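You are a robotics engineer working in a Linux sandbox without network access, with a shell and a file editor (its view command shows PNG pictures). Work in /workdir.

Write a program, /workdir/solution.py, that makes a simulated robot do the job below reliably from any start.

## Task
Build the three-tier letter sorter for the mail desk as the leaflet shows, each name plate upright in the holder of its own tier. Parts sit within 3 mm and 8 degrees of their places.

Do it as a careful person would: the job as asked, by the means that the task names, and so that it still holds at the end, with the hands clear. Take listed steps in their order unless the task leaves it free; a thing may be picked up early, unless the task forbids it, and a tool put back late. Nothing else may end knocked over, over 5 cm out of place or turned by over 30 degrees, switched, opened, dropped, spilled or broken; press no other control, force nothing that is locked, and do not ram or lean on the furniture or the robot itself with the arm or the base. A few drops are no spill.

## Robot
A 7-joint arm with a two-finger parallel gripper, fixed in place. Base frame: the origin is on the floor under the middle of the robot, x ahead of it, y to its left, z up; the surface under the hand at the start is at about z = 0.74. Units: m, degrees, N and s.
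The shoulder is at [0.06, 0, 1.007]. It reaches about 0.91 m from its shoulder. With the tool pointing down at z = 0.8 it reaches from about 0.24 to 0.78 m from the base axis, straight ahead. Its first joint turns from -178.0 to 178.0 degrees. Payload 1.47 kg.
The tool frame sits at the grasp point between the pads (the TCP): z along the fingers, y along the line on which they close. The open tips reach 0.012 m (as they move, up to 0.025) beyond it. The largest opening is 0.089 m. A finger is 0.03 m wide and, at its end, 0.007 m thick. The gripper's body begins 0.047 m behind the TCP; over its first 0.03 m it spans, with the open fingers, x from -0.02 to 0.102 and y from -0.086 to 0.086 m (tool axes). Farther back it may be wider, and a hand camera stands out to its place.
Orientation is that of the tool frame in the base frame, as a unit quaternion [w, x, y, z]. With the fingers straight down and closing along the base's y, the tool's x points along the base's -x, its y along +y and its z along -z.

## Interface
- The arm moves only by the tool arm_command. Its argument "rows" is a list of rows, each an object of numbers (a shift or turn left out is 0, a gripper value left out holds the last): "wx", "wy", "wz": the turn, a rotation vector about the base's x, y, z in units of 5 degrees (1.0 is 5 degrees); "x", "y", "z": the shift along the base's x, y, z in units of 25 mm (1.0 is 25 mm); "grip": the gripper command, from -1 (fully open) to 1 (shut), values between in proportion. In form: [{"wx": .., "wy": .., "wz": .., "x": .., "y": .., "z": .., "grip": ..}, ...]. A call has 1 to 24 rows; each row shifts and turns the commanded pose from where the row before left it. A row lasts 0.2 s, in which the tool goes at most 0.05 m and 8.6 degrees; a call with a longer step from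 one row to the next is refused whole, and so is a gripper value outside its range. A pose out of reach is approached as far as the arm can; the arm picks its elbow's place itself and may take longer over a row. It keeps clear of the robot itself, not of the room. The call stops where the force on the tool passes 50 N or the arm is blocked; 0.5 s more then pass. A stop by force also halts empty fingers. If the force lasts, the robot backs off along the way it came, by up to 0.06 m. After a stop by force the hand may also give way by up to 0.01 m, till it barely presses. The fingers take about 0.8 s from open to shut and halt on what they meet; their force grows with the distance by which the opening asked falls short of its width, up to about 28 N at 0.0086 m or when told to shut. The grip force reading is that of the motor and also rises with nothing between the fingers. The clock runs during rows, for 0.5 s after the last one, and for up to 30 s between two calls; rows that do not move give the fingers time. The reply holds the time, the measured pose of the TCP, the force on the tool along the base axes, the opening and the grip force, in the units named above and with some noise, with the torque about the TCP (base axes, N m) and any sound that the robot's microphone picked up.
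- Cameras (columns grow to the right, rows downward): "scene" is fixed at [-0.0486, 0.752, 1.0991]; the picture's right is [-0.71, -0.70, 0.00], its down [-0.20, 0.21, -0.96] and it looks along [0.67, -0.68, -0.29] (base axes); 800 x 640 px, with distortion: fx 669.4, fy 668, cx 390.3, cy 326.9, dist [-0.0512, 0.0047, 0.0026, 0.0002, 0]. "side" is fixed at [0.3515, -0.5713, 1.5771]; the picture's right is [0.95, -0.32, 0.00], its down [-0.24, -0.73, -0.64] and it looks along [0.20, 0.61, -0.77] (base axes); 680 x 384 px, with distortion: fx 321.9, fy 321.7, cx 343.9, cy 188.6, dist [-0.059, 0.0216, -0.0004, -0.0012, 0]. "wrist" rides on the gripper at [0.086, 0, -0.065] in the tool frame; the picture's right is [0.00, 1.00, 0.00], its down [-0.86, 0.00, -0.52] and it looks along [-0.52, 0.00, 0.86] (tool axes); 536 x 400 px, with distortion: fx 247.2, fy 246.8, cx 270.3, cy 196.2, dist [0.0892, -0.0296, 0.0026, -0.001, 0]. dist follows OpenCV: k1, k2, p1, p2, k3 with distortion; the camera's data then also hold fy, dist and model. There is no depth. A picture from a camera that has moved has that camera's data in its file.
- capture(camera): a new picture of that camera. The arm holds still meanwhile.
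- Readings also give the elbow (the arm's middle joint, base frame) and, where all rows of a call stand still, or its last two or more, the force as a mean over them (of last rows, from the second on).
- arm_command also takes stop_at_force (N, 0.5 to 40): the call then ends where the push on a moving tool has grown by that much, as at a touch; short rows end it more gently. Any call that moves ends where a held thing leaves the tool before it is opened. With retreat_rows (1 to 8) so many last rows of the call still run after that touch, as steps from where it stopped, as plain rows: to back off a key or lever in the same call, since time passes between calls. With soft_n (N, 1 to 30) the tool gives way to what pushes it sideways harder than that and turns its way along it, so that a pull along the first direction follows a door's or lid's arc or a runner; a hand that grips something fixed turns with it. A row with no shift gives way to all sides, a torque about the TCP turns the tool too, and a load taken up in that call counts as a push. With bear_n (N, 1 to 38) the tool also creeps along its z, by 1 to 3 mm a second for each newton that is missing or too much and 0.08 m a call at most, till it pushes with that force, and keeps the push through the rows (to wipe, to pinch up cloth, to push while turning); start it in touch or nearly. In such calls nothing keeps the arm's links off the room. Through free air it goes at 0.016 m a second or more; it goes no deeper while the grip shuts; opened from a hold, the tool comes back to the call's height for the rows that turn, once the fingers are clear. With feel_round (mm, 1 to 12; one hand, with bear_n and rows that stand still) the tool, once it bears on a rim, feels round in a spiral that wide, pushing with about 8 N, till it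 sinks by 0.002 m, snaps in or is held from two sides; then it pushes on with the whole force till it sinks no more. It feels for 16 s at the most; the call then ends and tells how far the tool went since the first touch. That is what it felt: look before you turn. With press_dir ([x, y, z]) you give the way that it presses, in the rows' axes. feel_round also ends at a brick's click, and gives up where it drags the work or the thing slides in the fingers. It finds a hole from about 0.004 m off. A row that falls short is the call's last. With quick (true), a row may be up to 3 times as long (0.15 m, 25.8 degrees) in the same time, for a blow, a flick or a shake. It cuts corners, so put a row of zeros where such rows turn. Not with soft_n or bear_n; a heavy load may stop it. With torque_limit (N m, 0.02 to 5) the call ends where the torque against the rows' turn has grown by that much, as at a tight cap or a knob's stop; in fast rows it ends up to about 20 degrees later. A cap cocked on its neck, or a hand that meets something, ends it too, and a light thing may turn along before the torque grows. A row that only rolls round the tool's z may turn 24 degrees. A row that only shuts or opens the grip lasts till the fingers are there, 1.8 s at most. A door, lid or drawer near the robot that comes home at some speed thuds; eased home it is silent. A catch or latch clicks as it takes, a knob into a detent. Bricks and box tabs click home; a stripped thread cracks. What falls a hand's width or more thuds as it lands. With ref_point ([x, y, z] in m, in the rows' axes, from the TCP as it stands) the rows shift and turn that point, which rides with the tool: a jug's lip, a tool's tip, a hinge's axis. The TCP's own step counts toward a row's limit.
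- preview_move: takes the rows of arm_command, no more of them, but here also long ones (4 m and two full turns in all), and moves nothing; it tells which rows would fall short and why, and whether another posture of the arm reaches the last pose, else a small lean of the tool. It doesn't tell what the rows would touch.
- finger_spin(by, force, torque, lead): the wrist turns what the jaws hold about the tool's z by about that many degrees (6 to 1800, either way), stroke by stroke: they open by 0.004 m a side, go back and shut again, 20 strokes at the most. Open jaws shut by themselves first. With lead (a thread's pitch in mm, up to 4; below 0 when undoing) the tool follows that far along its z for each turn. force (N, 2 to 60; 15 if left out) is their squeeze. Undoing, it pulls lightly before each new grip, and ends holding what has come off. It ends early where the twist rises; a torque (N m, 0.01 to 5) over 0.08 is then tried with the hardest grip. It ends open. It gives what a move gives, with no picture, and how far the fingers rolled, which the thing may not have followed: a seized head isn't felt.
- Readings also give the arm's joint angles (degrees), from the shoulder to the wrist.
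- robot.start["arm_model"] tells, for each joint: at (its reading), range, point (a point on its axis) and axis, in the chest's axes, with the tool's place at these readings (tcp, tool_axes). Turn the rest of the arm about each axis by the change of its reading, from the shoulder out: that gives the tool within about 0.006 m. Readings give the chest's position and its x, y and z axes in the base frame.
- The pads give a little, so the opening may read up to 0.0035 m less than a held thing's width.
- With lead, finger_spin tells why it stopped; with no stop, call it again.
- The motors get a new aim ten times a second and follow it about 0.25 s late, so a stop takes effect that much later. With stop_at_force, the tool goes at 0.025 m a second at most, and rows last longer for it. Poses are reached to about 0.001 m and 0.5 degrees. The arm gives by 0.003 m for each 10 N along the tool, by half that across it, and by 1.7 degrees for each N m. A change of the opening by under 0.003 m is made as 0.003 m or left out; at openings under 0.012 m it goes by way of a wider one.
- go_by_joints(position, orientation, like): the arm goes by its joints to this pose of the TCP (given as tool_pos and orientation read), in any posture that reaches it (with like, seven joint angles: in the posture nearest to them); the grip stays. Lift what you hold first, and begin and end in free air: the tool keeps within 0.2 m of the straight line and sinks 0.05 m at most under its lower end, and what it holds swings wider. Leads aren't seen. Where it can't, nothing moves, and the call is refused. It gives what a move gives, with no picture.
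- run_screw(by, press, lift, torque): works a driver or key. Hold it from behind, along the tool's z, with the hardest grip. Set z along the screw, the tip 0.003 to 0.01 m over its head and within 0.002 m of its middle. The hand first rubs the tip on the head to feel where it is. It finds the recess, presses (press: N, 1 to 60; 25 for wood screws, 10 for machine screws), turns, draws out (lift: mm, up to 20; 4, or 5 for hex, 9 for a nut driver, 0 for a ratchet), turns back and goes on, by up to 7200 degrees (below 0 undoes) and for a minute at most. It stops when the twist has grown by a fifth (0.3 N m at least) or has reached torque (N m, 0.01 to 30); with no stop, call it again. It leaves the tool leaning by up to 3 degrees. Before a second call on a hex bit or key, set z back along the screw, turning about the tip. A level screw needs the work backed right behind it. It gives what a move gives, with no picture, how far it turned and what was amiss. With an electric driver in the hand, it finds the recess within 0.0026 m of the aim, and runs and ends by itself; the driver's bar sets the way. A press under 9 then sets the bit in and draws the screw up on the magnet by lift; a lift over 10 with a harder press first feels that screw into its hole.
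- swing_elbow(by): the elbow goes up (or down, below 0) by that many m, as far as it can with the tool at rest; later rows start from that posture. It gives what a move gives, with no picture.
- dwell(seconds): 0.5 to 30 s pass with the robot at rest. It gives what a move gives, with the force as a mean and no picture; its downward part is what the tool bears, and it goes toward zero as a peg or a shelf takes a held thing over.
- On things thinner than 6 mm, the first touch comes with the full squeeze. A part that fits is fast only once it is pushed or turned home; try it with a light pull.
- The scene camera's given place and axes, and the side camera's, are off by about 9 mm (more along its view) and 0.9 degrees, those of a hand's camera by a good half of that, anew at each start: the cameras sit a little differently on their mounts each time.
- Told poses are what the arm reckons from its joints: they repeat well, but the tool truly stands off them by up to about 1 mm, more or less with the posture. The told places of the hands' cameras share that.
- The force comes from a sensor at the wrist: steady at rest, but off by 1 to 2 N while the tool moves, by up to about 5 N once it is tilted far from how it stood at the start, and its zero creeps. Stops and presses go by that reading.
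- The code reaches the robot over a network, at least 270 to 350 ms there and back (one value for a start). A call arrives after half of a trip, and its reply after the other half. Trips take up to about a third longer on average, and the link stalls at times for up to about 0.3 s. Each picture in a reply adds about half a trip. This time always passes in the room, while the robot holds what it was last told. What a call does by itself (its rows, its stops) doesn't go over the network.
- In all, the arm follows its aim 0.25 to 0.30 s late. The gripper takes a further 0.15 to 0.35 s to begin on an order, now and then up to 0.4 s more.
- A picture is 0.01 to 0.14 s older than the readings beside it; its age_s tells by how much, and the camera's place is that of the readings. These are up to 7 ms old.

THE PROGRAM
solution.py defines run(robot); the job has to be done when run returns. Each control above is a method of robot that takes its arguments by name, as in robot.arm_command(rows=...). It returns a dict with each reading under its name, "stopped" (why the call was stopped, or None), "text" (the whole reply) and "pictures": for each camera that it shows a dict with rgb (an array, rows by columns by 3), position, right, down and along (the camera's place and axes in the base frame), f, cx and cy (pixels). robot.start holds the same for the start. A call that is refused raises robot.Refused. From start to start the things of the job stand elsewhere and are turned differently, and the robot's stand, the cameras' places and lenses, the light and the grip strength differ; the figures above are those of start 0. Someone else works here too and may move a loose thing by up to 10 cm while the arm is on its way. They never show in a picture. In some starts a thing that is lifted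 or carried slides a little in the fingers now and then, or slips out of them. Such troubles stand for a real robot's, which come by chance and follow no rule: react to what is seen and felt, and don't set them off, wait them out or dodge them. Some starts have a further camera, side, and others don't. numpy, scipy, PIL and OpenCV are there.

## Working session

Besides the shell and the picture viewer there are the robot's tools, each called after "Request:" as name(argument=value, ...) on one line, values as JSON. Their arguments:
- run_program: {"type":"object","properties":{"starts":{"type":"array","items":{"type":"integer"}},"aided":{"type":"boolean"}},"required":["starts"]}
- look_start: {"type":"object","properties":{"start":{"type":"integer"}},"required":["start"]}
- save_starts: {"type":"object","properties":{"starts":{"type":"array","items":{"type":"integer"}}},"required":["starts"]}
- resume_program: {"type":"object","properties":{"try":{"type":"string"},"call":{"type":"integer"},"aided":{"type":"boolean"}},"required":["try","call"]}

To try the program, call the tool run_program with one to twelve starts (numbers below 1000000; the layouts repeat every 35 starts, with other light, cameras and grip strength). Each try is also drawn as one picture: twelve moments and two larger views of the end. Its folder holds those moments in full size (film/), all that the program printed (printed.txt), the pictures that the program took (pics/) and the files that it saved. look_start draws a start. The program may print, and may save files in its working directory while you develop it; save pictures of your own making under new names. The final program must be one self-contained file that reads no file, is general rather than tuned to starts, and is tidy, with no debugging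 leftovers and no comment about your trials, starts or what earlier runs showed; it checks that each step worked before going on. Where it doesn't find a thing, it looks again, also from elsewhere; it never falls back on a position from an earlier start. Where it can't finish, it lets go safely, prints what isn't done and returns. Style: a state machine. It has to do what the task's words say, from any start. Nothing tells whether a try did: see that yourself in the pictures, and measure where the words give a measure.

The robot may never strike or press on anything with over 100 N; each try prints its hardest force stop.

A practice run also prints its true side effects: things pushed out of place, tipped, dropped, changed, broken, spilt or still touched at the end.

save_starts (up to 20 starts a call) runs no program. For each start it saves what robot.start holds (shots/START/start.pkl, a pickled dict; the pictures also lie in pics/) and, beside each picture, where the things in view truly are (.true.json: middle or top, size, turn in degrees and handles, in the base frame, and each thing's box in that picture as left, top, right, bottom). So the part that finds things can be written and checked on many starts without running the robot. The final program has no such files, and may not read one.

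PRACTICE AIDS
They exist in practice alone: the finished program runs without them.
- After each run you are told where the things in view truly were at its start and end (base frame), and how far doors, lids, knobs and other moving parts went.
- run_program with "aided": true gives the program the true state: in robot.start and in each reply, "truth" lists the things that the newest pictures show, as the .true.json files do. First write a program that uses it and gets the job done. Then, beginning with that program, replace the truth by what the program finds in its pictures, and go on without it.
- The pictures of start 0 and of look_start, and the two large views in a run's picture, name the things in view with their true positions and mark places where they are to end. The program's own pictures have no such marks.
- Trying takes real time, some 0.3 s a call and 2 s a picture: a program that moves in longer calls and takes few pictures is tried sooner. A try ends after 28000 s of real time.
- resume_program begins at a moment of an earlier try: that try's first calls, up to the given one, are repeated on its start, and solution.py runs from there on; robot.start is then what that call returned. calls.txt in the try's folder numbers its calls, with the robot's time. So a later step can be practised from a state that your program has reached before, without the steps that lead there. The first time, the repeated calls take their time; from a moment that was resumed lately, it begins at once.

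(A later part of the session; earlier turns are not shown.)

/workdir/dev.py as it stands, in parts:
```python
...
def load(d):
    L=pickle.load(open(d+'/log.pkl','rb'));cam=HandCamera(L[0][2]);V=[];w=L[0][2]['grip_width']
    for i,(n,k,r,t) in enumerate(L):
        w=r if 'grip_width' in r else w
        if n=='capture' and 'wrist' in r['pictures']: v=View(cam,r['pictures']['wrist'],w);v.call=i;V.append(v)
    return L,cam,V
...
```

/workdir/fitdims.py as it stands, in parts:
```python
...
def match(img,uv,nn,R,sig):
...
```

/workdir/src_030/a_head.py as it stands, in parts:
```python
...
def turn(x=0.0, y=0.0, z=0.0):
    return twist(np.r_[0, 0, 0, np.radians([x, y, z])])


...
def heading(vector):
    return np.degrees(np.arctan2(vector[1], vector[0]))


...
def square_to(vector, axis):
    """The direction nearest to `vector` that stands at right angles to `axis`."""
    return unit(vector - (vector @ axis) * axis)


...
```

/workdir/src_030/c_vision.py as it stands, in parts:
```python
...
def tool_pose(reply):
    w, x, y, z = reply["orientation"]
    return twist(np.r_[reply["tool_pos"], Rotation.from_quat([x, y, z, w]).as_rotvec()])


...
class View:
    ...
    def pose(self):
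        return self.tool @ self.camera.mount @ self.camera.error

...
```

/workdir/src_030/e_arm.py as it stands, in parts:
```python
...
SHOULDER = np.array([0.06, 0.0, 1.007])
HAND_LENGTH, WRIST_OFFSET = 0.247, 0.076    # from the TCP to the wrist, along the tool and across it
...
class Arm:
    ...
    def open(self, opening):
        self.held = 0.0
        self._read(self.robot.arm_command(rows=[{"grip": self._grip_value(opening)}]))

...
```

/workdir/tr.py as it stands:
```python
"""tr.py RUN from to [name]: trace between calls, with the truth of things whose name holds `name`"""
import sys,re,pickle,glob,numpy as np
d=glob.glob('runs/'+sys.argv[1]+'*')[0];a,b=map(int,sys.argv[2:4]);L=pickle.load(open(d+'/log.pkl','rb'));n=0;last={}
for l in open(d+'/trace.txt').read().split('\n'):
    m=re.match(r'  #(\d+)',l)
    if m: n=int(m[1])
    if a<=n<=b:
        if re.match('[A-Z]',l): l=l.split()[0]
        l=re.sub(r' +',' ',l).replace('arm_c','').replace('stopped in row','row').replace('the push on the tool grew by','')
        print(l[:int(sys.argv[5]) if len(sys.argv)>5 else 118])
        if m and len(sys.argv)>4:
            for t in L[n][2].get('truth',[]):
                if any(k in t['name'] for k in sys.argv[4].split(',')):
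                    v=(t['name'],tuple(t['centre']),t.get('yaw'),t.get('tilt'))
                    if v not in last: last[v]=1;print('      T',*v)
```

View /workdir/v/a.png

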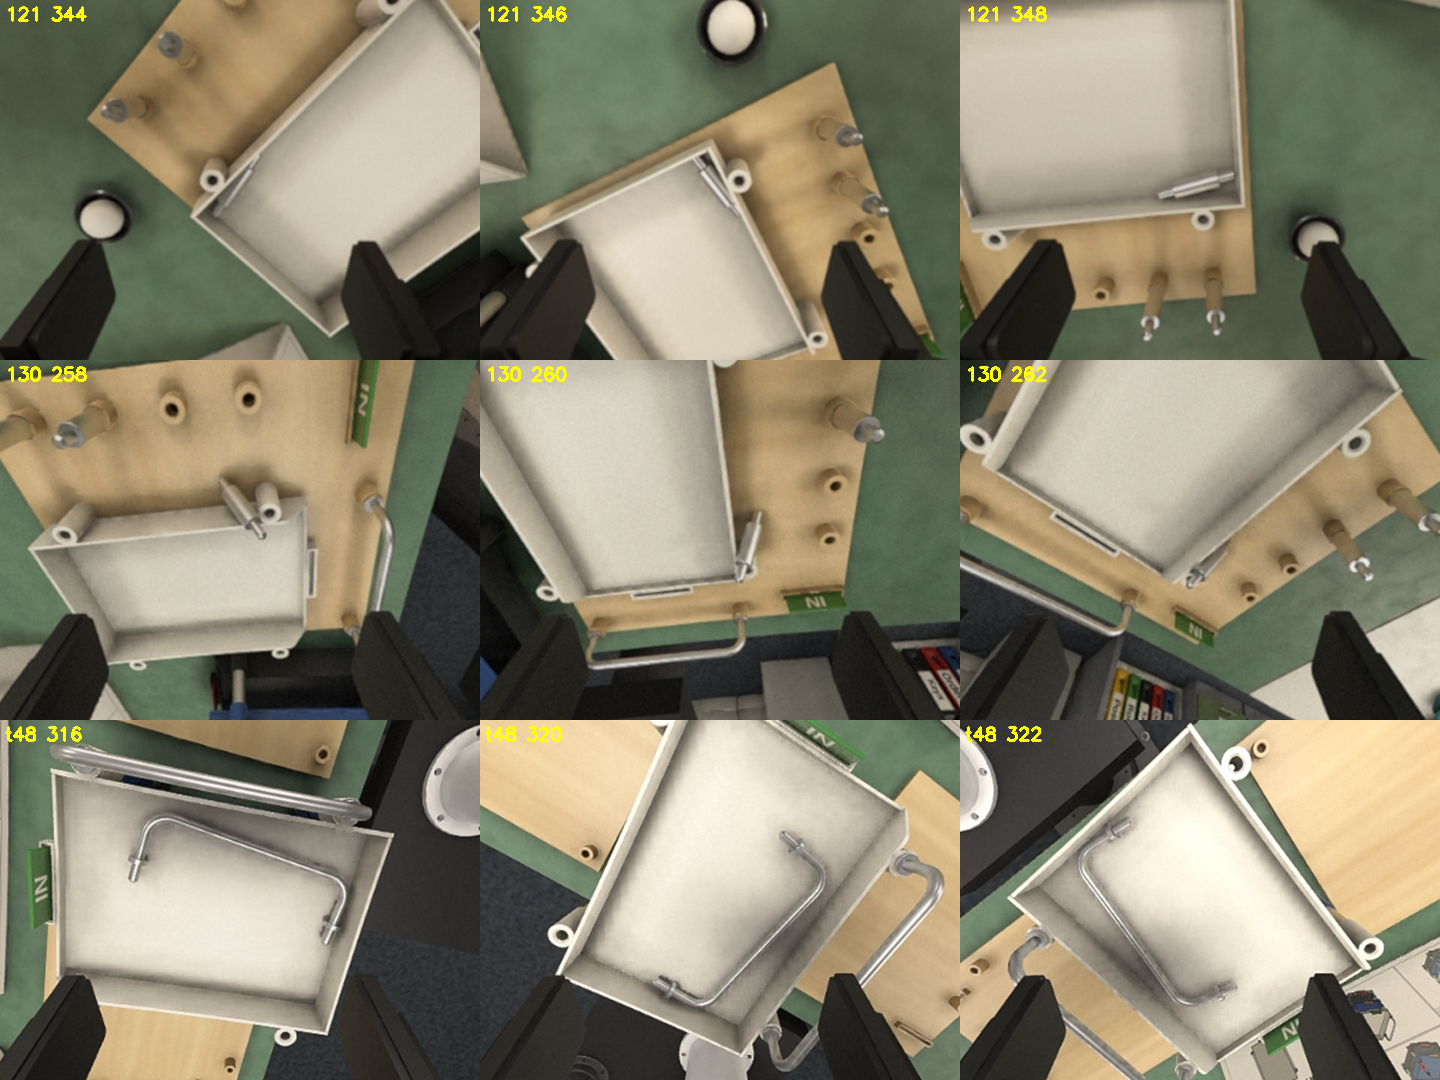

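```bash
cd /workdir; cat v/1.txt v/2.txt; python - <<'E'
import re,glob,collections,numpy as np
S=collections.defaultdict(list)
for f in glob.glob('runs/02[56]*/trace.txt')+glob.glob('runs/031*/trace.txt'):
    st=''
    for l in open(f):
        if re.match('[A-Z]',l): st=l
        m=re.match(r'    (verify|refit) n=(\d+) s=([\d.]+)',l)
        if m:
            k=st.split(' onto')[0].split()[-1]
            S[m[1],st.split()[0],k].append((float(m[3]),int(m[2])))
for k,v in sorted(S.items()):
    v=np.array(v);print(k,len(v),np.sort(v[:,0])[:5],np.median(v[:,0]),'n',v[:,1].min(),np.median(v[:,1]))
E
python tr.py 031_start70 128 172 riser 100 | grep -v "0.786\|0.8) \|0.88) "
```

```text
('refit', 'AIM', 'hoop') 44 [0.46 0.69 0.74 0.74 0.75] 0.795 n 199.0 255.5
('refit', 'AIM', 'plate') 70 [0.62 0.63 0.63 0.65 0.67] 0.74 n 142.0 193.0
('refit', 'AIM', 'riser') 169 [0.59 0.6  0.6  0.6  0.6 ] 0.75 n 112.0 236.0
('refit', 'AIM', 'tier') 40 [0.6  0.61 0.61 0.63 0.64] 0.71 n 265.0 279.5
('refit', 'FINISH', '256]') 1 [0.78] 0.78 n 652.0 652.0
('refit', 'FINISH', '258]') 1 [0.75] 0.75 n 648.0 648.0
('refit', 'FINISH', '267]') 1 [0.79] 0.79 n 639.0 639.0
('refit', 'FINISH', '269]') 1 [0.75] 0.75 n 653.0 653.0
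('refit', 'FINISH', '270]') 1 [0.73] 0.73 n 658.0 658.0
('refit', 'FINISH', '277]') 1 [0.78] 0.78 n 650.0 650.0
('refit', 'FINISH', '278]') 1 [0.73] 0.73 n 651.0 651.0
('refit', 'FINISH', '282]') 1 [0.74] 0.74 n 646.0 646.0
('refit', 'FINISH', '289]') 1 [0.82] 0.82 n 650.0 650.0
('refit', 'FINISH', '305]') 1 [0.75] 0.75 n 648.0 648.0
('refit', 'FINISH', '307]') 1 [0.79] 0.79 n 644.0 644.0
('refit', 'FINISH', '314]') 1 [0.75] 0.75 n 658.0 658.0
('refit', 'FINISH', '321]') 1 [0.72] 0.72 n 651.0 651.0
('refit', 'FINISH', '325]') 1 [0.8] 0.8 n 649.0 649.0
('refit', 'FINISH', '352]') 1 [0.69] 0.69 n 659.0 659.0
('refit', 'FINISH', '365]') 1 [0.76] 0.76 n 641.0 641.0
('refit', 'FINISH', '403]') 1 [0.79] 0.79 n 648.0 648.0
('refit', 'FINISH', '424]') 1 [0.72] 0.72 n 635.0 635.0
('refit', 'INSPECT', 'hoop') 43 [0.6  0.62 0.63 0.64 0.64] 0.72 n 81.0 151.0
('refit', 'INSPECT', 'plate') 69 [0.26 0.42 0.65 0.66 0.68] 0.82 n 57.0 58.0
('refit', 'INSPECT', 'riser') 166 [0.58 0.59 0.6  0.6  0.61] 0.72 n 108.0 110.0
('refit', 'INSPECT', 'tier') 42 [0.1  0.69 0.71 0.72 0.72] 0.785 n 141.0 200.5
('verify', 'VERIFY', 'hoop') 37 [0.59 0.7  0.7  0.73 0.73] 0.78 n 73.0 98.0
('verify', 'VERIFY', 'plate') 61 [0.62 0.66 0.69 0.7  0.72] 0.9 n 52.0 61.0
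('verify', 'VERIFY', 'riser') 164 [0.53 0.57 0.58 0.6  0.61] 0.73 n 68.0 82.0
('verify', 'VERIFY', 'tier') 40 [0.66 0.69 0.72 0.73 0.73] 0.79 n 150.0 200.5
 #128  9 t 368.5 [662.4 484.6 804.5] F [-0.2, -0.6, 0.1] w 34.8 j3 13.9 
 #129  1 t 370.0 [662.5 484.7 804.4] F [-0.3, -0.3, 0.2] w 14.8 j3 13.8 
 #130  4 t 371.7 [662.5 484.3 829.4] F [-0.5, -0.3, -0.3] w 14.8 j3 14.9 
      T tier riser (0.669, 0.488, 0.811) -90.0 0
AIM
 #131  20 t 376.7 [516.6 -8.1 857.3] F [-0.6, -3.1, 1.3] w 14.8 j3 10.7 
      T tier riser (0.525, -0.009, 0.839) -122.0 0
 #132  11 t 379.8 [ 516.7 -5.2 1128.6] F [-0.6, -0.2, -0.3] w 14.8 j3 5.0 
      T tier riser (0.532, -0.006, 1.115) -120.0 25
 #133 go_by 0 t 381.3 [ 528.9 -14.4 1215.5] F [-0.4, -0.8, -0.4] w 14.8 j3 4.7 
      T tier riser (0.548, -0.015, 1.208) -116.0 44
 REFUSED go_by_joints it found no way there; nothing moved
 #134  15 t 385.7 [ 528.8 -13.4 1129.8] F [-0.2, -0.3, -0.2] w 14.8 j3 9.1 
      T tier riser (0.526, -0.013, 1.11) -120.0 30
 #135 go_by 0 t 387.0 [ 517.6 -4.7 1129.7] F [-0.6, -0.1, -0.1] w 14.8 j3 9.4 
      T tier riser (0.515, -0.005, 1.11) -118.0 30
 #136  14 t 390.9 [517.1 -5.8 855.9] F [-0.4, -1.8, 0.3] w 14.8 j3 11.1 
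      T tier riser (0.525, -0.006, 0.837) -122.0 0
 #137 capture
      T tier riser (0.525, -0.004, 0.837) -122.0 0
 measure_hold n=65 s=0.74 d [-0.1 -0.1 0.2 -0.1 0.1 -0. ] at [524.4 -5.8 837.4] -31.5
 refit n=286 s=0.77 d [-1.1 -2.5 0.8 -0.1 -0. -0.1] at [589.9 63.3 740.8] -1.6
INSERT
 goal riser 0.86596 -0.02811 0.49932 0.49483 -0.02418 -0.9996 -0.01434 -0.02801 0.49952 0.00035 -0.8
 #138  4 t 393.2 [495.3 -30.5 844.7] F [1.3, -4.3, -6.5] w 14.8 j3 -9.6 
      T tier riser (0.503, -0.031, 0.826) -123.0 1
 #139  7 t 395.5 [494.7 -24.6 843.8] F [-0.6, -0.4, -0.1] w 14.8 j3 -24.2 
      T tier riser (0.503, -0.025, 0.825) -122.0 1
 #140  3 t 397.0 [494.2 -27.9 837.3] F [-0.6, -0.3, -0.1] w 14.8 j3 -54.4 
      T tier riser (0.503, -0.028, 0.819) -122.0 1
 #141  24 t 402.9 [493.7 -28.1 833.1] F [-0.6, -0.3, -0.2] w 14.8 j3 -70.0 
      T tier riser (0.502, -0.028, 0.815) -122.0 1
 #142  2 t 404.2 [492.5 -27.7 833.2] F [0.0, -0.3, 0.2] w 14.8 j3 -69.0 
      T tier riser (0.501, -0.028, 0.815) -122.0 1
 #143  1 t 405.5 [495.2 -28.6 834.9] F [-0.6, -0.3, -0.5] w 14.8 j3 -62.7 
      T tier riser (0.503, -0.029, 0.816) -122.0 0
 #144  18 t 410.2 [494.7 -27.8 832.8] F [1.0, 1.8, 2.4] w 14.8 j3 -63.3 
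      T tier riser (0.503, -0.028, 0.814) -122.0 1
 #145  1 t 411.4 [494.3 -28.4 833.4] F [-0.4, -0.5, -0.1] w 14.8 j3 -66.6 
      T tier riser (0.502, -0.029, 0.815) -123.0 0
 #146  2 t 412.8 [495.7 -27.4 835.9] F [-0.6, -0.2, -0.2] w 14.8 j3 -67.8 
      T tier riser (0.504, -0.028, 0.817) -122.0 0
 #147  21 t 417.4 [496.6 -27.5 831. ] F [-0.4, 0.6, -0.6] w 14.8 j3 -96.7 row 19: the force on the t
      T tier riser (0.505, -0.028, 0.813) -123.0 3
 #148  1 t 418.6 [495.8 -26.9 832.1] F [-0.5, -0.3, -0.3] w 14.8 j3 -94.2 
      T tier riser (0.504, -0.027, 0.814) -123.0 2
 #149  12 t 421.9 [495.4 -26.8 830.5] F [0.5, 0.6, -0.4] w 14.8 j3 -105.6 
      T tier riser (0.504, -0.027, 0.812) -123.0 2
 #150  1 t 423.3 [496.4 -26.4 832.3] F [-0.4, -0.6, -0.2] w 14.8 j3 -99.7 
      T tier riser (0.505, -0.027, 0.814) -123.0 2
PROBE
 #151  6 t 425.3 [496.1 -26.8 854.4] F [-0.7, -0.5, -0.1] w 14.8 j3 -68.1 
      T tier riser (0.504, -0.027, 0.836) -123.0 2
 #152  2 t 426.6 [501.7 -28.1 853.1] F [-0.5, -0.6, -0.3] w 14.8 j3 -72.0 
      T tier riser (0.51, -0.028, 0.835) -123.0 2
 #153  19 t 430.4 [502.1 -28.2 834.3] F [-2.7, -0.6, 4.9] w 14.8 j3 -110.6 row 15: the force on the 
      T tier riser (0.51, -0.028, 0.816) -124.0 4
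 #154  3 t 432.0 [501.8 -27.2 854.4] F [-0.3, -0.1, 0.0] w 14.8 j3 -70.8 
      T tier riser (0.51, -0.028, 0.836) -123.0 4
!! the riser did not go in as expected
AIM
 #155  11 t 435.2 [ 502.3 -27.8 1130. ] F [-0.4, -0.6, -0.3] w 14.8 j3 -34.3 
      T tier riser (0.517, -0.029, 1.117) -122.0 21
 #156 go_by 0 t 437.0 [ 485.5 65.4 1262.3] F [-0.8, -0.4, 0.2] w 14.8 j3 -34.4 
      T tier riser (0.504, 0.072, 1.258) -93.0 50
 REFUSED go_by_joints it found no way there; nothing moved
 #157  16 t 441.5 [ 485.7 65.3 1129.9] F [-0.5, -0.2, -0.1] w 14.8 j3 -56.5 
      T tier riser (0.484, 0.064, 1.11) -97.0 34
 #158 go_by 0 t 444.1 [ 516.4 -7.2 1130.3] F [-0.4, -0.5, -0.5] w 14.8 j3 -3.6 
      T tier riser (0.514, -0.007, 1.11) -119.0 34
 #159  12 t 447.4 [516.6 -8.8 855.7] F [-0.2, -1.9, -0.1] w 14.8 j3 1.9 
      T tier riser (0.525, -0.009, 0.837) -124.0 4
 #160 capture
      T tier riser (0.525, -0.006, 0.837) -123.0 5
 measure_hold n=68 s=0.67 d [-4.7 0.3 7.6 0. -0.8 0. ] at [523.3 -9. 829.2] -31.4
 refit n=287 s=0.77 d [-0.9 3.5 -1. -0. 0.1 0.4] at [589.1 66.8 739.8] -1.2
INSERT
 #161  4 t 449.8 [493.1 -26.3 853.2] F [-1.4, -3.9, -3.8] w 14.8 j3 -12.5 
      T tier riser (0.502, -0.026, 0.835) -123.0 4
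 #162  8 t 452.3 [496.6 -22.1 848.3] F [-0.6, -0.6, -0.3] w 14.8 j3 -20.7 
      T tier riser (0.505, -0.022, 0.83) -123.0 3
 #163  3 t 453.9 [495.5 -24.4 844.1] F [-0.6, -0.7, -0.4] w 14.8 j3 -38.3 
      T tier riser (0.504, -0.025, 0.826) -123.0 3
 #164  2 t 455.1 [495.5 -24.4 844. ] F [-0.4, -0.5, -0.4] w 14.8 j3 -38.2 
 #165  2 t 456.4 [494.6 -25.2 844. ] F [-0.3, -0.5, 0.0] w 14.8 j3 -38.2 
      T tier riser (0.503, -0.025, 0.826) -123.0 3
 #166  24 t 462.1 [495.2 -25.4 837.5] F [-0.3, -0.3, -0.5] w 14.8 j3 -57.0 
      T tier riser (0.504, -0.026, 0.819) -123.0 3
 #167  1 t 463.2 [494.8 -25.2 836.8] F [-0.7, -0.4, 0.1] w 14.8 j3 -58.6 
      T tier riser (0.504, -0.025, 0.818) -123.0 3
 #168  14 t 466.8 [495.3 -26. 818.9] F [0.3, 0.0, 1.1] w 14.8 j3 21.2 row 13: the force on the tool 
PROBE
 #169  11 t 470.6 [495.2 -25.8 859.9] F [-0.4, -0.7, -0.4] w 14.8 j3 -42.0 
      T tier riser (0.504, -0.026, 0.842) -123.0 4
 #170  2 t 471.9 [501.5 -25. 860.6] F [-0.4, -0.2, -0.2] w 14.8 j3 -45.5 
      T tier riser (0.51, -0.025, 0.842) -123.0 4
 #171  19 t 477.0 [501.9 -10.9 834.5] F [-1.6, 0.0, 0.0] w 14.8 j3 -38.5 row 19: the force on the to
      T tier riser (0.511, -0.011, 0.816) -122.0 5
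 #172  3 t 480.1 [502.1 -25.2 854.6] F [-0.6, -0.9, -0.5] w 14.8 j3 94.4 
      T tier riser (0.511, -0.026, 0.836) -124.0 5
!! the riser did not go in as expected
AIM
```

```bash
cd /workdir; cat v/1.txt v/2.txt; python tr.py 031_start121 130 160 riser 110 | grep -v "0.786\|0.8) \|0.88) " | grep -v "capture"; cat > t21.py <<'E'
import pickle,glob,numpy as np
exec(''.join(open(f).read() for f in sorted(glob.glob('/workdir/src/*.py'))))
def flip_margin(pose):
    axis = pose[:3, 2]
    flange = pose[:3, 3] - HAND_LENGTH * axis - SHOULDER
    wrist=flange - WRIST_OFFSET * square_to(flange - 0.15 * Z, axis)
    d=np.linalg.norm(wrist)
    droop=np.degrees(np.arccos(np.clip((.351**2+d*d-.298**2)/(2*.351*d),-1,1))-np.arcsin(wrist[2]/d))+12.7
    _,aside,up=axis@(turn(z=heading(wrist))@turn(y=droop))[:3,:3]
    return np.hypot(aside,min(up,0))
R=[]
for d in glob.glob('runs/031*')+glob.glob('runs/026*'):
    for n,k,r,_ in pickle.load(open(d+'/log.pkl','rb')):
        if n=='arm_command': R.append((flip_margin(tool_pose(r)),r['joint angles'][5],r['joint angles'][2],r['joint angles'][4]))
R=np.array(R)
for a in np.arange(0,.7,.07):
    m=(R[:,0]>=a)&(R[:,0]<a+.07)
    if m.any(): print(f'{a:.2f}',m.sum(),'j6',np.percentile(R[m,1],[0,10,50]).round(),'j3',np.percentile(abs(R[m,2]),[50,100]).round(),'j5',abs(R[m,3]).max())
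E
python t21.py
```

```text
replay ends AssertionError((312, 'go_by_joints', 'arm_command'))
runs/031_start121 11
runs/031_start130 36
runs/031_start99 7
      T tier riser (0.535, 0.409, 0.774) -146.0 47
 #131  12 t 368.8 [465.1 467. 940.2] F [0.0, -0.2, -0.3] w 88.9 j3 15.3 
 found ('[535.5 409.7 774. ]', '[ 0.7 -0.2 0.7]', 74)
INSPECT
 #133  14 t 382.0 [499. 431. 826.2] F [-0.4, -1.4, -0.7] w 83.9 j3 -8.4 
GRASP
 grip riser ready False w 0.07200000000000001 cost 149 159 lean 44 part [535.5 409.7 774. ] [ 0.7 -0.2 0.7]
 #134  24 t 387.7 [529.5 422.3 792.6] F [-0.2, -0.7, -0.4] w 83.9 j3 -9.5 
 #135  18 t 390.1 [531.4 421.8 791.4] F [-0.5, -1.4, 1.2] w 83.9 j3 -9.5 row 8: the force on the tool changed 
      T tier riser (0.535, 0.41, 0.774) -157.0 47
 #136  3 t 391.5 [531.1 421.7 791.3] F [-0.7, -0.6, 2.0] w 83.9 j3 -9.8 
 #137  1 t 394.1 [531.5 424.6 798.8] F [-2.9, 0.2, 13.0] w 56.9 j3 -9.6 
      T tier riser (0.538, 0.411, 0.778) -156.0 37
 #138  1 t 396.4 [531.4 424.1 799. ] F [-0.4, -0.8, -0.4] w 84.2 j3 -9.6 
      T tier riser (0.545, 0.425, 0.755) 97.0 90
 #139  4 t 398.1 [497.9 430.8 825.6] F [-0.5, -0.8, -0.8] w 84.2 j3 -8.2 
!! the fingers did not get hold of the riser
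SEARCH
 #140  24 t 403.8 [538.3 399.1 932.2] F [-0.8, 0.0, -0.6] w 88.9 j3 -15.8 
 #141  4 t 405.5 [540.6 396.7 938.1] F [-0.4, 0.5, -0.4] w 88.9 j3 -17.3 
 #143  20 t 410.8 [544.6 419.1 937.7] F [0.1, -0.1, -0.5] w 88.9 j3 5.0 
 #145  20 t 416.2 [524.2 416.1 937.9] F [-0.2, 0.4, -0.8] w 88.9 j3 25.0 
 found None
 #147  24 t 429.8 [549.2 401.9 937.6] F [0.4, -0.1, -0.5] w 88.9 j3 -5.3 
 #148  6 t 431.8 [552.8 400.7 937.4] F [-0.2, 0.3, -0.3] w 88.9 j3 -8.9 
 #150  17 t 436.6 [544.8 426.8 937.5] F [0.1, -0.1, -0.7] w 88.9 j3 9.0 
 #152  11 t 440.1 [528.2 427.4 938. ] F [-0.2, 0.2, -0.7] w 88.9 j3 20.0 
 found ('[545.3 427.5 755.1]', '[1. 0.1 0. ]', -175)
INSPECT
 #154  24 t 454.2 [542.3 427.9 853.6] F [-0.4, 0.2, -0.2] w 83.9 j3 -11.3 
 #155  9 t 456.8 [544.7 427.2 815. ] F [-0.1, 0.2, -0.2] w 83.9 j3 -17.9 
      T tier riser (0.495, 0.454, 0.756) 91.0 90
GRASP
 grip riser ready False w 0.07200000000000001 cost 118 124 lean 0 part [545.3 427.5 755.1] [1. 0.1 0. ]
 #156  24 t 462.5 [545.7 427.3 769. ] F [0.0, 0.1, -0.5] w 83.9 j3 -17.0 
 #157  18 t 466.3 [545.9 426.9 762.4] F [-0.2, 0.1, 0.3] w 83.9 j3 -16.8 row 15: the force on the tool changed
      T tier riser (0.495, 0.454, 0.755) 91.0 90
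 #158  5 t 468.1 [545.2 427.8 766. ] F [-0.4, 0.2, -0.2] w 83.9 j3 -16.9 
 #159  1 t 471.1 [545.6 428. 772.6] F [0.2, 0.1, -0.4] w 0.0 j3 -16.9 row 1: the held thing left the tool; the
      T tier riser (0.496, 0.454, 0.756) 91.0 90
 #160  1 t 472.9 [545.7 428.3 773.3] F [0.0, 0.1, -0.5] w 83.9 j3 -16.9 
0.00 42 j6 [-14. -10.  -6.] j3 [ 38. 111.] j5 70.4
0.07 30 j6 [-5. -3.  4.] j3 [16. 30.] j5 69.3
0.14 29 j6 [ 8.  9. 10.] j3 [  6. 160.] j5 34.7
0.21 24 j6 [12. 12. 14.] j3 [16. 34.] j5 142.4
0.28 44 j6 [-33. -25.  16.] j3 [ 24. 123.] j5 82.6
0.35 70 j6 [18. 22. 24.] j3 [10. 25.] j5 32.4
0.42 95 j6 [-9. 26. 28.] j3 [10. 71.] j5 72.1
0.49 119 j6 [29. 30. 32.] j3 [ 7. 32.] j5 112.0
0.56 223 j6 [-12.  35.  37.] j3 [10. 66.] j5 57.6
0.63 376 j6 [-95.  40.  42.] j3 [ 10. 115.] j5 176.0
```

```bash
cd /workdir; cat mk.sh; wc -l src/*; pgrep -af python; cat src/a_head.py src/b_shapes.py
```

```text
#!/bin/bash
# mk.sh [run_dir call] : development build;  mk.sh final : the plain program
cd /workdir
cat src/*.py > solution.py
[ "$1" = final ] && exit
cat devlog.py >> solution.py
if [ -n "$1" ]; then echo "_REPLAY=('/workdir/$1',$2)" >> solution.py; else echo "_REPLAY=None" >> solution.py; fi
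[ -n "$RATES" ] && echo "_RATES=dict($RATES)" >> solution.py
python -m py_compile solution.py
  139 src/a_head.py
  270 src/b_shapes.py
  239 src/c_vision.py
  146 src/d_find.py
  186 src/e_arm.py
  401 src/f_kit.py
  571 src/g_task.py
 1952 total
"""Builds the three-tier letter sorter in the leaflet's order.

Every part is found by matching its edge model to pictures of the wrist camera.
A state machine (class Builder, at the end) does the work:

    at first        SURVEY > TAKE_STOCK > CALIBRATE
    for each part   CHOOSE > INSPECT > GRASP > AIM > INSERT > RELEASE > VERIFY > TICK_OFF
    on trouble      PROBE (it does not go in), LOST (it slipped out), SEARCH (it is not
                    where it should be), SET_DOWN (it needs a better grip)
    at last         FINISH, or GIVE_UP

Lengths are in metres, angles in degrees and poses are 4x4 matrices in the base frame.
"""
import contextlib
import copy
import functools
import itertools
from dataclasses import dataclass
from enum import Enum, auto

import cv2
import numpy as np
from scipy.spatial.transform import Rotation

MM = 0.001
TABLE_Z = 0.74
BOARD_Z = TABLE_Z + 8 * MM
X, Y, Z = np.eye(3)


# ---------------------------------------------------------------- poses

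def twist(vector):
    """Pose(s) from a shift and a rotation vector in radians."""
    vector = np.asarray(vector, float)
    result = np.zeros(vector.shape[:-1] + (4, 4))
    result[..., :3, :3] = Rotation.from_rotvec(vector[..., 3:]).as_matrix()
    result[..., :3, 3] = vector[..., :3]
    result[..., 3, 3] = 1
    return result


def untwist(pose):
    return np.r_[pose[:3, 3], Rotation.from_matrix(pose[:3, :3]).as_rotvec()]


def shift(x=0.0, y=0.0, z=0.0):
    return twist([x, y, z, 0, 0, 0])


def turn(x=0.0, y=0.0, z=0.0):
    return twist(np.r_[0, 0, 0, np.radians([x, y, z])])


def inv(pose):
    return np.linalg.inv(pose)


def apply(pose, points):
    return np.asarray(points) @ pose[:3, :3].T + pose[:3, 3]


def unit(vectors):
    return vectors / np.maximum(np.linalg.norm(vectors, axis=-1, keepdims=True), 1e-12)


def gap(pose, other):
    return np.linalg.norm(pose[:3, 3] - other[:3, 3])


def gap_across(point, other):
    """The distance between two points as seen from above."""
    return np.linalg.norm(point[:2] - other[:2])


def wrap(angle):
    return (angle + 180) % 360 - 180


def heading(vector):
    return np.degrees(np.arctan2(vector[1], vector[0]))


def yaw_of(pose):
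    """Heading of a pose's x axis, read from its y axis so that a pitch does not matter."""
    return wrap(heading(pose[:3, 1]) + (-90 if pose[2, 2] > 0 else 90))


def lean_of(pose):
    """Angle between a pose's z axis and the vertical."""
    return np.degrees(np.arccos(min(1.0, abs(pose[2, 2]))))


def is_upright(pose):
    return pose[2, 2] > 0.9


def level(pose):
    return shift(*pose[:3, 3]) @ turn(z=yaw_of(pose))


def plumb(pose):
    """The pose made exactly level if it is nearly so."""
    return level(pose) if is_upright(pose) and lean_of(pose) < 3 else pose


def square_to(vector, axis):
    """The direction nearest to `vector` that stands at right angles to `axis`."""
    return unit(vector - (vector @ axis) * axis)


def frame_at(origin, y, z):
    """The frame with that y axis whose z axis lies nearest to `z`."""
    pose, x = shift(*origin), unit(np.cross(y, z))
    pose[:3, :3] = np.c_[x, unit(y), np.cross(x, unit(y))]
    return pose


def hand_pose(position, yaw, pitch=0.0):
    """Fingers down, the camera toward `yaw`, the tips swung that way by `pitch`."""
    return shift(*position) @ turn(z=yaw) @ turn(x=180) @ turn(y=pitch)


def span(reach, step):
    count = int(round(reach / step))
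    return np.arange(-count, count + 1) * step


def grid(x=(0,), y=(0,), z=(0,), rx=(0,), ry=(0,), rz=(0,)):
    """All combinations of the given shifts and turns, as twist vectors."""
    axes = [x, y, z, np.radians(rx), np.radians(ry), np.radians(rz)]
    return np.stack(np.meshgrid(*axes, indexing="ij"), -1).reshape(-1, 6).astype(float)


def spread(x, y, z, rx, ry, rz):
    """Expected errors of a pose, given in millimetres and degrees."""
    return np.r_[np.array([x, y, z]) * MM, np.radians([rx, ry, rz])]


# ---------------------------------------------------------------- shapes

class Shape:
    """Sharp edges, round rods and convex solids of a thing.  It is built in millimetres."""
    FACES = 14

    def __init__(self, step, grain=3):
        self.step, self.grain = step, grain
        self.points, self.tangents = np.zeros((0, 3)), np.zeros((0, 3))
        self.rod_points, self.rod_tangents = np.zeros((0, 3)), np.zeros((0, 3))
        self.rod_radii = np.zeros(0)
        self.solids = np.zeros((0, self.FACES, 4))
        self.hull = np.zeros((0, 3))

    def _along(self, start, end, step):
        start, end = np.array(start, float), np.array(end, float)
        count = max(1, int(round(np.linalg.norm(end - start) / (step or self.step))))
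        share = (np.arange(count)[:, None] + 0.5) / count
        return (start + share * (end - start)) * MM, np.tile(unit(end - start), (count, 1))

    def _edge(self, points, tangents):
        self.points = np.vstack([self.points, points])
        self.tangents = np.vstack([self.tangents, tangents])

    def line(self, start, end, step=None):
        self._edge(*self._along(start, end, step))

    def ring(self, centre, radius, count):
        angle = (np.arange(count) + 0.5) * 2 * np.pi / count
        outward = np.c_[np.cos(angle), np.sin(angle), np.zeros(count)]
        self._edge((centre + radius * outward) * MM, np.cross([0, 0, 1], outward))

    def _solid(self, normals, offsets):
        planes = np.c_[normals, np.asarray(offsets) * MM]
        planes = planes[np.minimum(np.arange(self.FACES), len(planes) - 1)]
        self.solids = np.concatenate([self.solids, planes[None]])

    def block(self, corner, opposite, cut=None):
        """A box, optionally cut by a plane given as (outward normal, point)."""
        low, high = np.minimum(corner, opposite), np.maximum(corner, opposite)
        normals, offsets = np.vstack([np.eye(3), -np.eye(3)]), np.r_[high, -low]
        points = grid(*(np.linspace(a, b, int((b - a) // self.grain) + 2) for a, b in zip(low, high)))[:, :3]
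        if cut:
            normal = unit(np.array(cut[0], float))
            normals, offsets = np.vstack([normals, normal]), np.r_[offsets, normal @ cut[1]]
            points = points[points @ normal <= offsets[-1] + 1e-6]
        self._solid(normals, offsets)
        self.hull = np.vstack([self.hull, points * MM])

    def rod(self, start, end, radius, step=None):
        points, tangents = self._along(start, end, step)
        self.rod_points = np.vstack([self.rod_points, points])
        self.rod_tangents = np.vstack([self.rod_tangents, tangents])
        self.rod_radii = np.r_[self.rod_radii, np.full(len(points), radius * MM)]
        axis = tangents[0]
        across = unit(np.cross(axis, np.eye(3)[np.argmin(abs(axis))]))
        angle = np.arange(12)[:, None] * np.pi / 6
        sides = np.cos(angle) * across + np.sin(angle) * np.cross(axis, across)
        self._solid(np.vstack([sides, axis, -axis]),
                    np.r_[sides @ start + 0.96 * radius, axis @ end, -axis @ start])
        stations = np.linspace(start, end, int(np.linalg.norm(np.subtract(end, start)) // self.grain) + 2)
        rings = np.vstack([radius * sides, radius / 2 * sides[::2]])
        self.hull = np.vstack([self.hull, (stations[:, None] + rings).reshape(-1, 3) * MM])

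    def joined(self, other, pose):
        """A new shape: this one together with another that stands at `pose`."""
        both, axes = Shape(self.step), pose[:3, :3].T
        for name in ("points", "rod_points", "hull"):
            setattr(both, name, np.vstack([getattr(self, name), apply(pose, getattr(other, name))]))
        for name in ("tangents", "rod_tangents"):
            setattr(both, name, np.vstack([getattr(self, name), getattr(other, name) @ axes]))
        both.rod_radii = np.r_[self.rod_radii, other.rod_radii]
        normals = other.solids[..., :3] @ axes
        both.solids = np.concatenate([self.solids, np.dstack([normals, other.solids[..., 3] + normals @ pose[:3, 3]])])
        return both

    def gleaming(self):
        """How it looks when it lies down: polished rods mirror the ground but for a bright band."""
        shape = copy.copy(self)
        shape.rod_radii = 0.72 * self.rod_radii
        shape.solids = self.solids[:0]
        return shape

    def sketch(self, count):
        """A few marks for rough matching: point, direction, offset from a rod's axis, and weight."""
        rows = np.vstack([np.c_[self.points, self.tangents, np.zeros(len(self.points))]]
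                         + [np.c_[self.rod_points, self.rod_tangents, side * self.rod_radii] for side in (1, -1)])
        return np.c_[rows[np.linspace(0, len(rows) - 1, count).astype(int)], np.ones(count)]

    def outline(self, eye):
        """Points and directions of all edges and rod contours, as seen from `eye`."""
        sight = eye - self.rod_points
        sight -= (sight * self.rod_tangents).sum(1, keepdims=True) * self.rod_tangents
        sine = np.minimum(self.rod_radii / np.maximum(np.linalg.norm(sight, axis=1), 1e-9), 1)[:, None]
        centre = self.rod_points + unit(sight) * sine * self.rod_radii[:, None]
        aside = unit(np.cross(sight, self.rod_tangents)) * np.sqrt(1 - sine ** 2) * self.rod_radii[:, None]
        return (np.vstack([self.points, centre + aside, centre - aside]),
                np.vstack([self.tangents, self.rod_tangents, self.rod_tangents]))

    def hides(self, eye, points):
        """Which of the points lie behind or within this shape."""
        room = self.solids[..., 3] - 0.2 * MM - self.solids[..., :3] @ eye
        rate = ((points - eye) @ self.solids[..., :3].reshape(-1, 3).T).reshape(len(points), *room.shape)
        crossing = room / np.where(rate == 0, 1e-12, rate)
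        enter = np.where(rate < 0, crossing, 0).max(2, initial=0)
        leave = np.where(rate >= 0, crossing, 1).min(2, initial=1)
        return (enter < leave).any(1)


FLOOR_Z = 4 * MM
BOSSES = [(x, y) for x in (85, -85) for y in (94, -94)]


def tray_shape():
    """Origin under the middle of the floor; the name plate's holder lies toward -x."""
    shape = Shape(step=8)
    for side in (1, -1):
        for y in (86 * side, 83 * side):
            shape.line((-100, y, 40), (120, y, 40))
            shape.line((-120, y, 14), (-100, y, 40))
        shape.line((-120, 86 * side, 0), (120, 86 * side, 0), 16)
        shape.line((-117, 83 * side, 4.3), (117, 83 * side, 4.3), 16)
        shape.line((120, 86 * side, 0), (120, 86 * side, 40))
        shape.line((-120, 86 * side, 0), (-120, 86 * side, 14))
        shape.line((-130.4, 34 * side, 13), (-120, 34 * side, 13), 4)
        shape.line((-130.4, 34 * side, 0), (-130.4, 34 * side, 13), 4)
        shape.line((-127, 30.6 * side, 12.6), (-123.4, 30.6 * side, 12.6), 2)
        shape.block((-120, 83 * side, 0), (120, 86 * side, 40), cut=((-26, 0, 20), (-100, 0, 40)))
    for x, z, step in ((120, 40, 8), (117, 40, 8), (120, 0, 16), (117, 4.3, 16),
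                       (-120, 14, 8), (-117, 14, 8), (-120, 0, 8), (-117, 4.3, 16)):
        shape.line((x, -85, z), (x, 85, z), step)
    for x, z in ((-130.4, 0), (-130.4, 13), (-127.1, 12.6), (-123.3, 12.6)):
        shape.line((x, -31, z), (x, 31, z), 5)
    for x, y in BOSSES:
        shape.ring((x, y, 39.8), 9.5, 16)
        shape.ring((x, y, 39.2), 4.0, 12)
        shape.rod((x, y, 0), (x, y, 39), 9.5)
    shape.block((-120, -86, 0), (120, 86, 4))
    shape.block((117, -86, 0), (120, 86, 40))
    shape.block((-120, -86, 0), (-117, 86, 14))
    shape.block((-130.4, -34, 0), (-120, 34, 12.6))
    return shape


def tray_sketch():
    """The rim and the floor's border."""
    shape = Shape(step=16)
    for side in (1, -1):
        shape.line((-100, 84.5 * side, 40), (120, 84.5 * side, 40))
        shape.line((-120, 84.5 * side, 14), (-100, 84.5 * side, 40))
        shape.line((-118, 84.5 * side, 2), (118, 84.5 * side, 2), 40)
    for x, z, step in ((118.5, 40, 16), (-118.5, 14, 16), (118.5, 2, 40)):
        shape.line((x, -85, z), (x, 85, z), step)
    return shape.sketch(len(shape.points))


def add_sleeve(shape, x, top):
    """The wooden sleeve in which a pin stands on the kit's board."""
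    shape.rod((x, 0, top - 18), (x, 0, top), 9.5)
    shape.ring((x, 0, top - 18), 9.5, 16)
    shape.ring((x, 0, top), 9.5, 16)


def riser_shape(sleeved=False):
    """Origin in the middle, z along the pins."""
    shape = Shape(step=4)
    shape.rod((0, 0, -20), (0, 0, 20), 7.5)
    for end in (1, -1):
        shape.rod((0, 0, 20 * end), (0, 0, 34 * end), 4)
        shape.ring((0, 0, 20 * end), 7.5, 20)
        shape.ring((0, 0, 20 * end), 4, 10)
        shape.ring((0, 0, 34 * end), 4, 12)
        shape.ring((0, 0, 36 * end), 2.5, 8)
    if sleeved:
        add_sleeve(shape, 0, -20)
    return shape


def lying_riser_shape():
    """The bright band along a riser that lies down, and its shoulders and ends."""
    shape = Shape(step=4)
    shape.rod((0, 0, -20), (0, 0, 20), 5.4)
    for end in (1, -1):
        shape.rod((0, 0, 20 * end), (0, 0, 35 * end), 2.9)
        shape.ring((0, 0, 20 * end), 6.5, 12)
        shape.ring((0, 0, 35.5 * end), 2.8, 8)
    return shape


def riser_sketch():
    """Marks of negative weight ask for an edge across the riser, or for none along it."""
    marks = ([(z, 5.4, 1) for z in (3.3, 10, 16.7)] + [(z, 2.9, 1) for z in (23.3, 28, 32.7)]
             + [(36, 0, -1), (20, 4.5, -1), (28, 6.5, -1), (42, 3, -1)])
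    return np.array([(0, 0, end * z * MM, 0, 0, 1, side * offset * MM, weight)
                     for z, offset, weight in marks for end in (1, -1) for side in (1, -1)])


def add_leg(shape, x, sleeved):
    shape.rod((x, 0, 20), (x, 0, 39), 4)
    shape.rod((x, 0, 16), (x, 0, 20), 7.5)
    shape.rod((x, 0, 0), (x, 0, 16), 4)
    shape.ring((x, 0, 20), 7.5, 20)
    shape.ring((x, 0, 16), 7.5, 12)
    if sleeved:
        add_sleeve(shape, x, 16)
    return shape


def hoop_shape(sleeved=False):
    """Origin midway between the tips of the legs, x along the bar."""
    shape = Shape(step=5)
    shape.rod((-65, 0, 59), (65, 0, 59), 4, 8)
    for side in (1, -1):
        bend = [(side * (65 + 20 * np.sin(a)), 0, 39 + 20 * np.cos(a)) for a in np.linspace(0, np.pi / 2, 7)]
        for start, end in zip(bend, bend[1:]):
            shape.rod(start, end, 4)
        add_leg(shape, 85 * side, sleeved)
    return shape


def plate_shape(exposed_from=-15):
    """Origin in the middle, x along the lettering and z up it."""
    shape = Shape(step=4)
    for a in (1, -1):
        for z in (15, -15) if exposed_from == -15 else (15,):
            shape.line((-30, 1.5 * a, z), (30, 1.5 * a, z))
            shape.line((30 * a, -0.9, z), (30 * a, 0.9, z), 0.45)
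        for b in (1, -1):
            shape.line((30 * a, 1.5 * b, exposed_from), (30 * a, 1.5 * b, 15), 3)
    shape.block((-30, -1.5, -15), (30, 1.5, 15))
    return shape


def tip_reach(opening):
    """How far the fingertips stand out beyond the TCP; the fingers swing on 55 mm links."""
    return np.sqrt((55 * MM) ** 2 - (opening / 2 - 9 * MM) ** 2) - 30 * MM


@functools.lru_cache(maxsize=None)
def hand_shape(opening, with_body=True):
    """The gripper in the tool frame."""
    shape = Shape(step=8, grain=12)
    tip, inner = tip_reach(opening) / MM, opening / 2 / MM
    for side in (1, -1):
        shape.block((-16, side * (inner - 0.5), tip + 0.8), (16, side * (inner + 8), tip - 22))
        shape.block((-16, side * (inner - 0.5), tip - 18), (16, side * (inner + 15), tip - 42))
        shape.block((-19, side * (inner + 3), tip - 38), (19, side * (inner + 27), tip - 55))
        shape.block((-19, side * (inner + 3), tip - 50), (19, side * (inner + 42), tip - 75))
    if with_body:
        shape.block((-24, -55, -47), (24, 55, -75))
        shape.block((-36, -55, -75), (36, 55, -110))
        shape.block((-45, -50, -110), (45, 50, -200))
        shape.block((24, -25, -47), (102, 25, -90))
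        shape.block((-36, -18, -73), (-58, 18, -110))
    return shape


def fingertips(opening):
    """Points all over the ends of the fingers, in the tool frame."""
    inner = opening / 2
    return grid(span(15 * MM, 3 * MM), np.outer((1, -1), inner + np.array([0, 3.5, 7]) * MM).ravel(),
                (tip_reach(opening),))[:, :3]


TRAY, RISER, HOOP, PLATE = tray_shape(), riser_shape(), hoop_shape(), plate_shape()
STORED_RISER, STORED_HOOP = riser_shape(sleeved=True), hoop_shape(sleeved=True)
STORED_LEG = add_leg(Shape(step=5), 0, sleeved=True)
STANDING_PLATE = plate_shape(exposed_from=-4)
```

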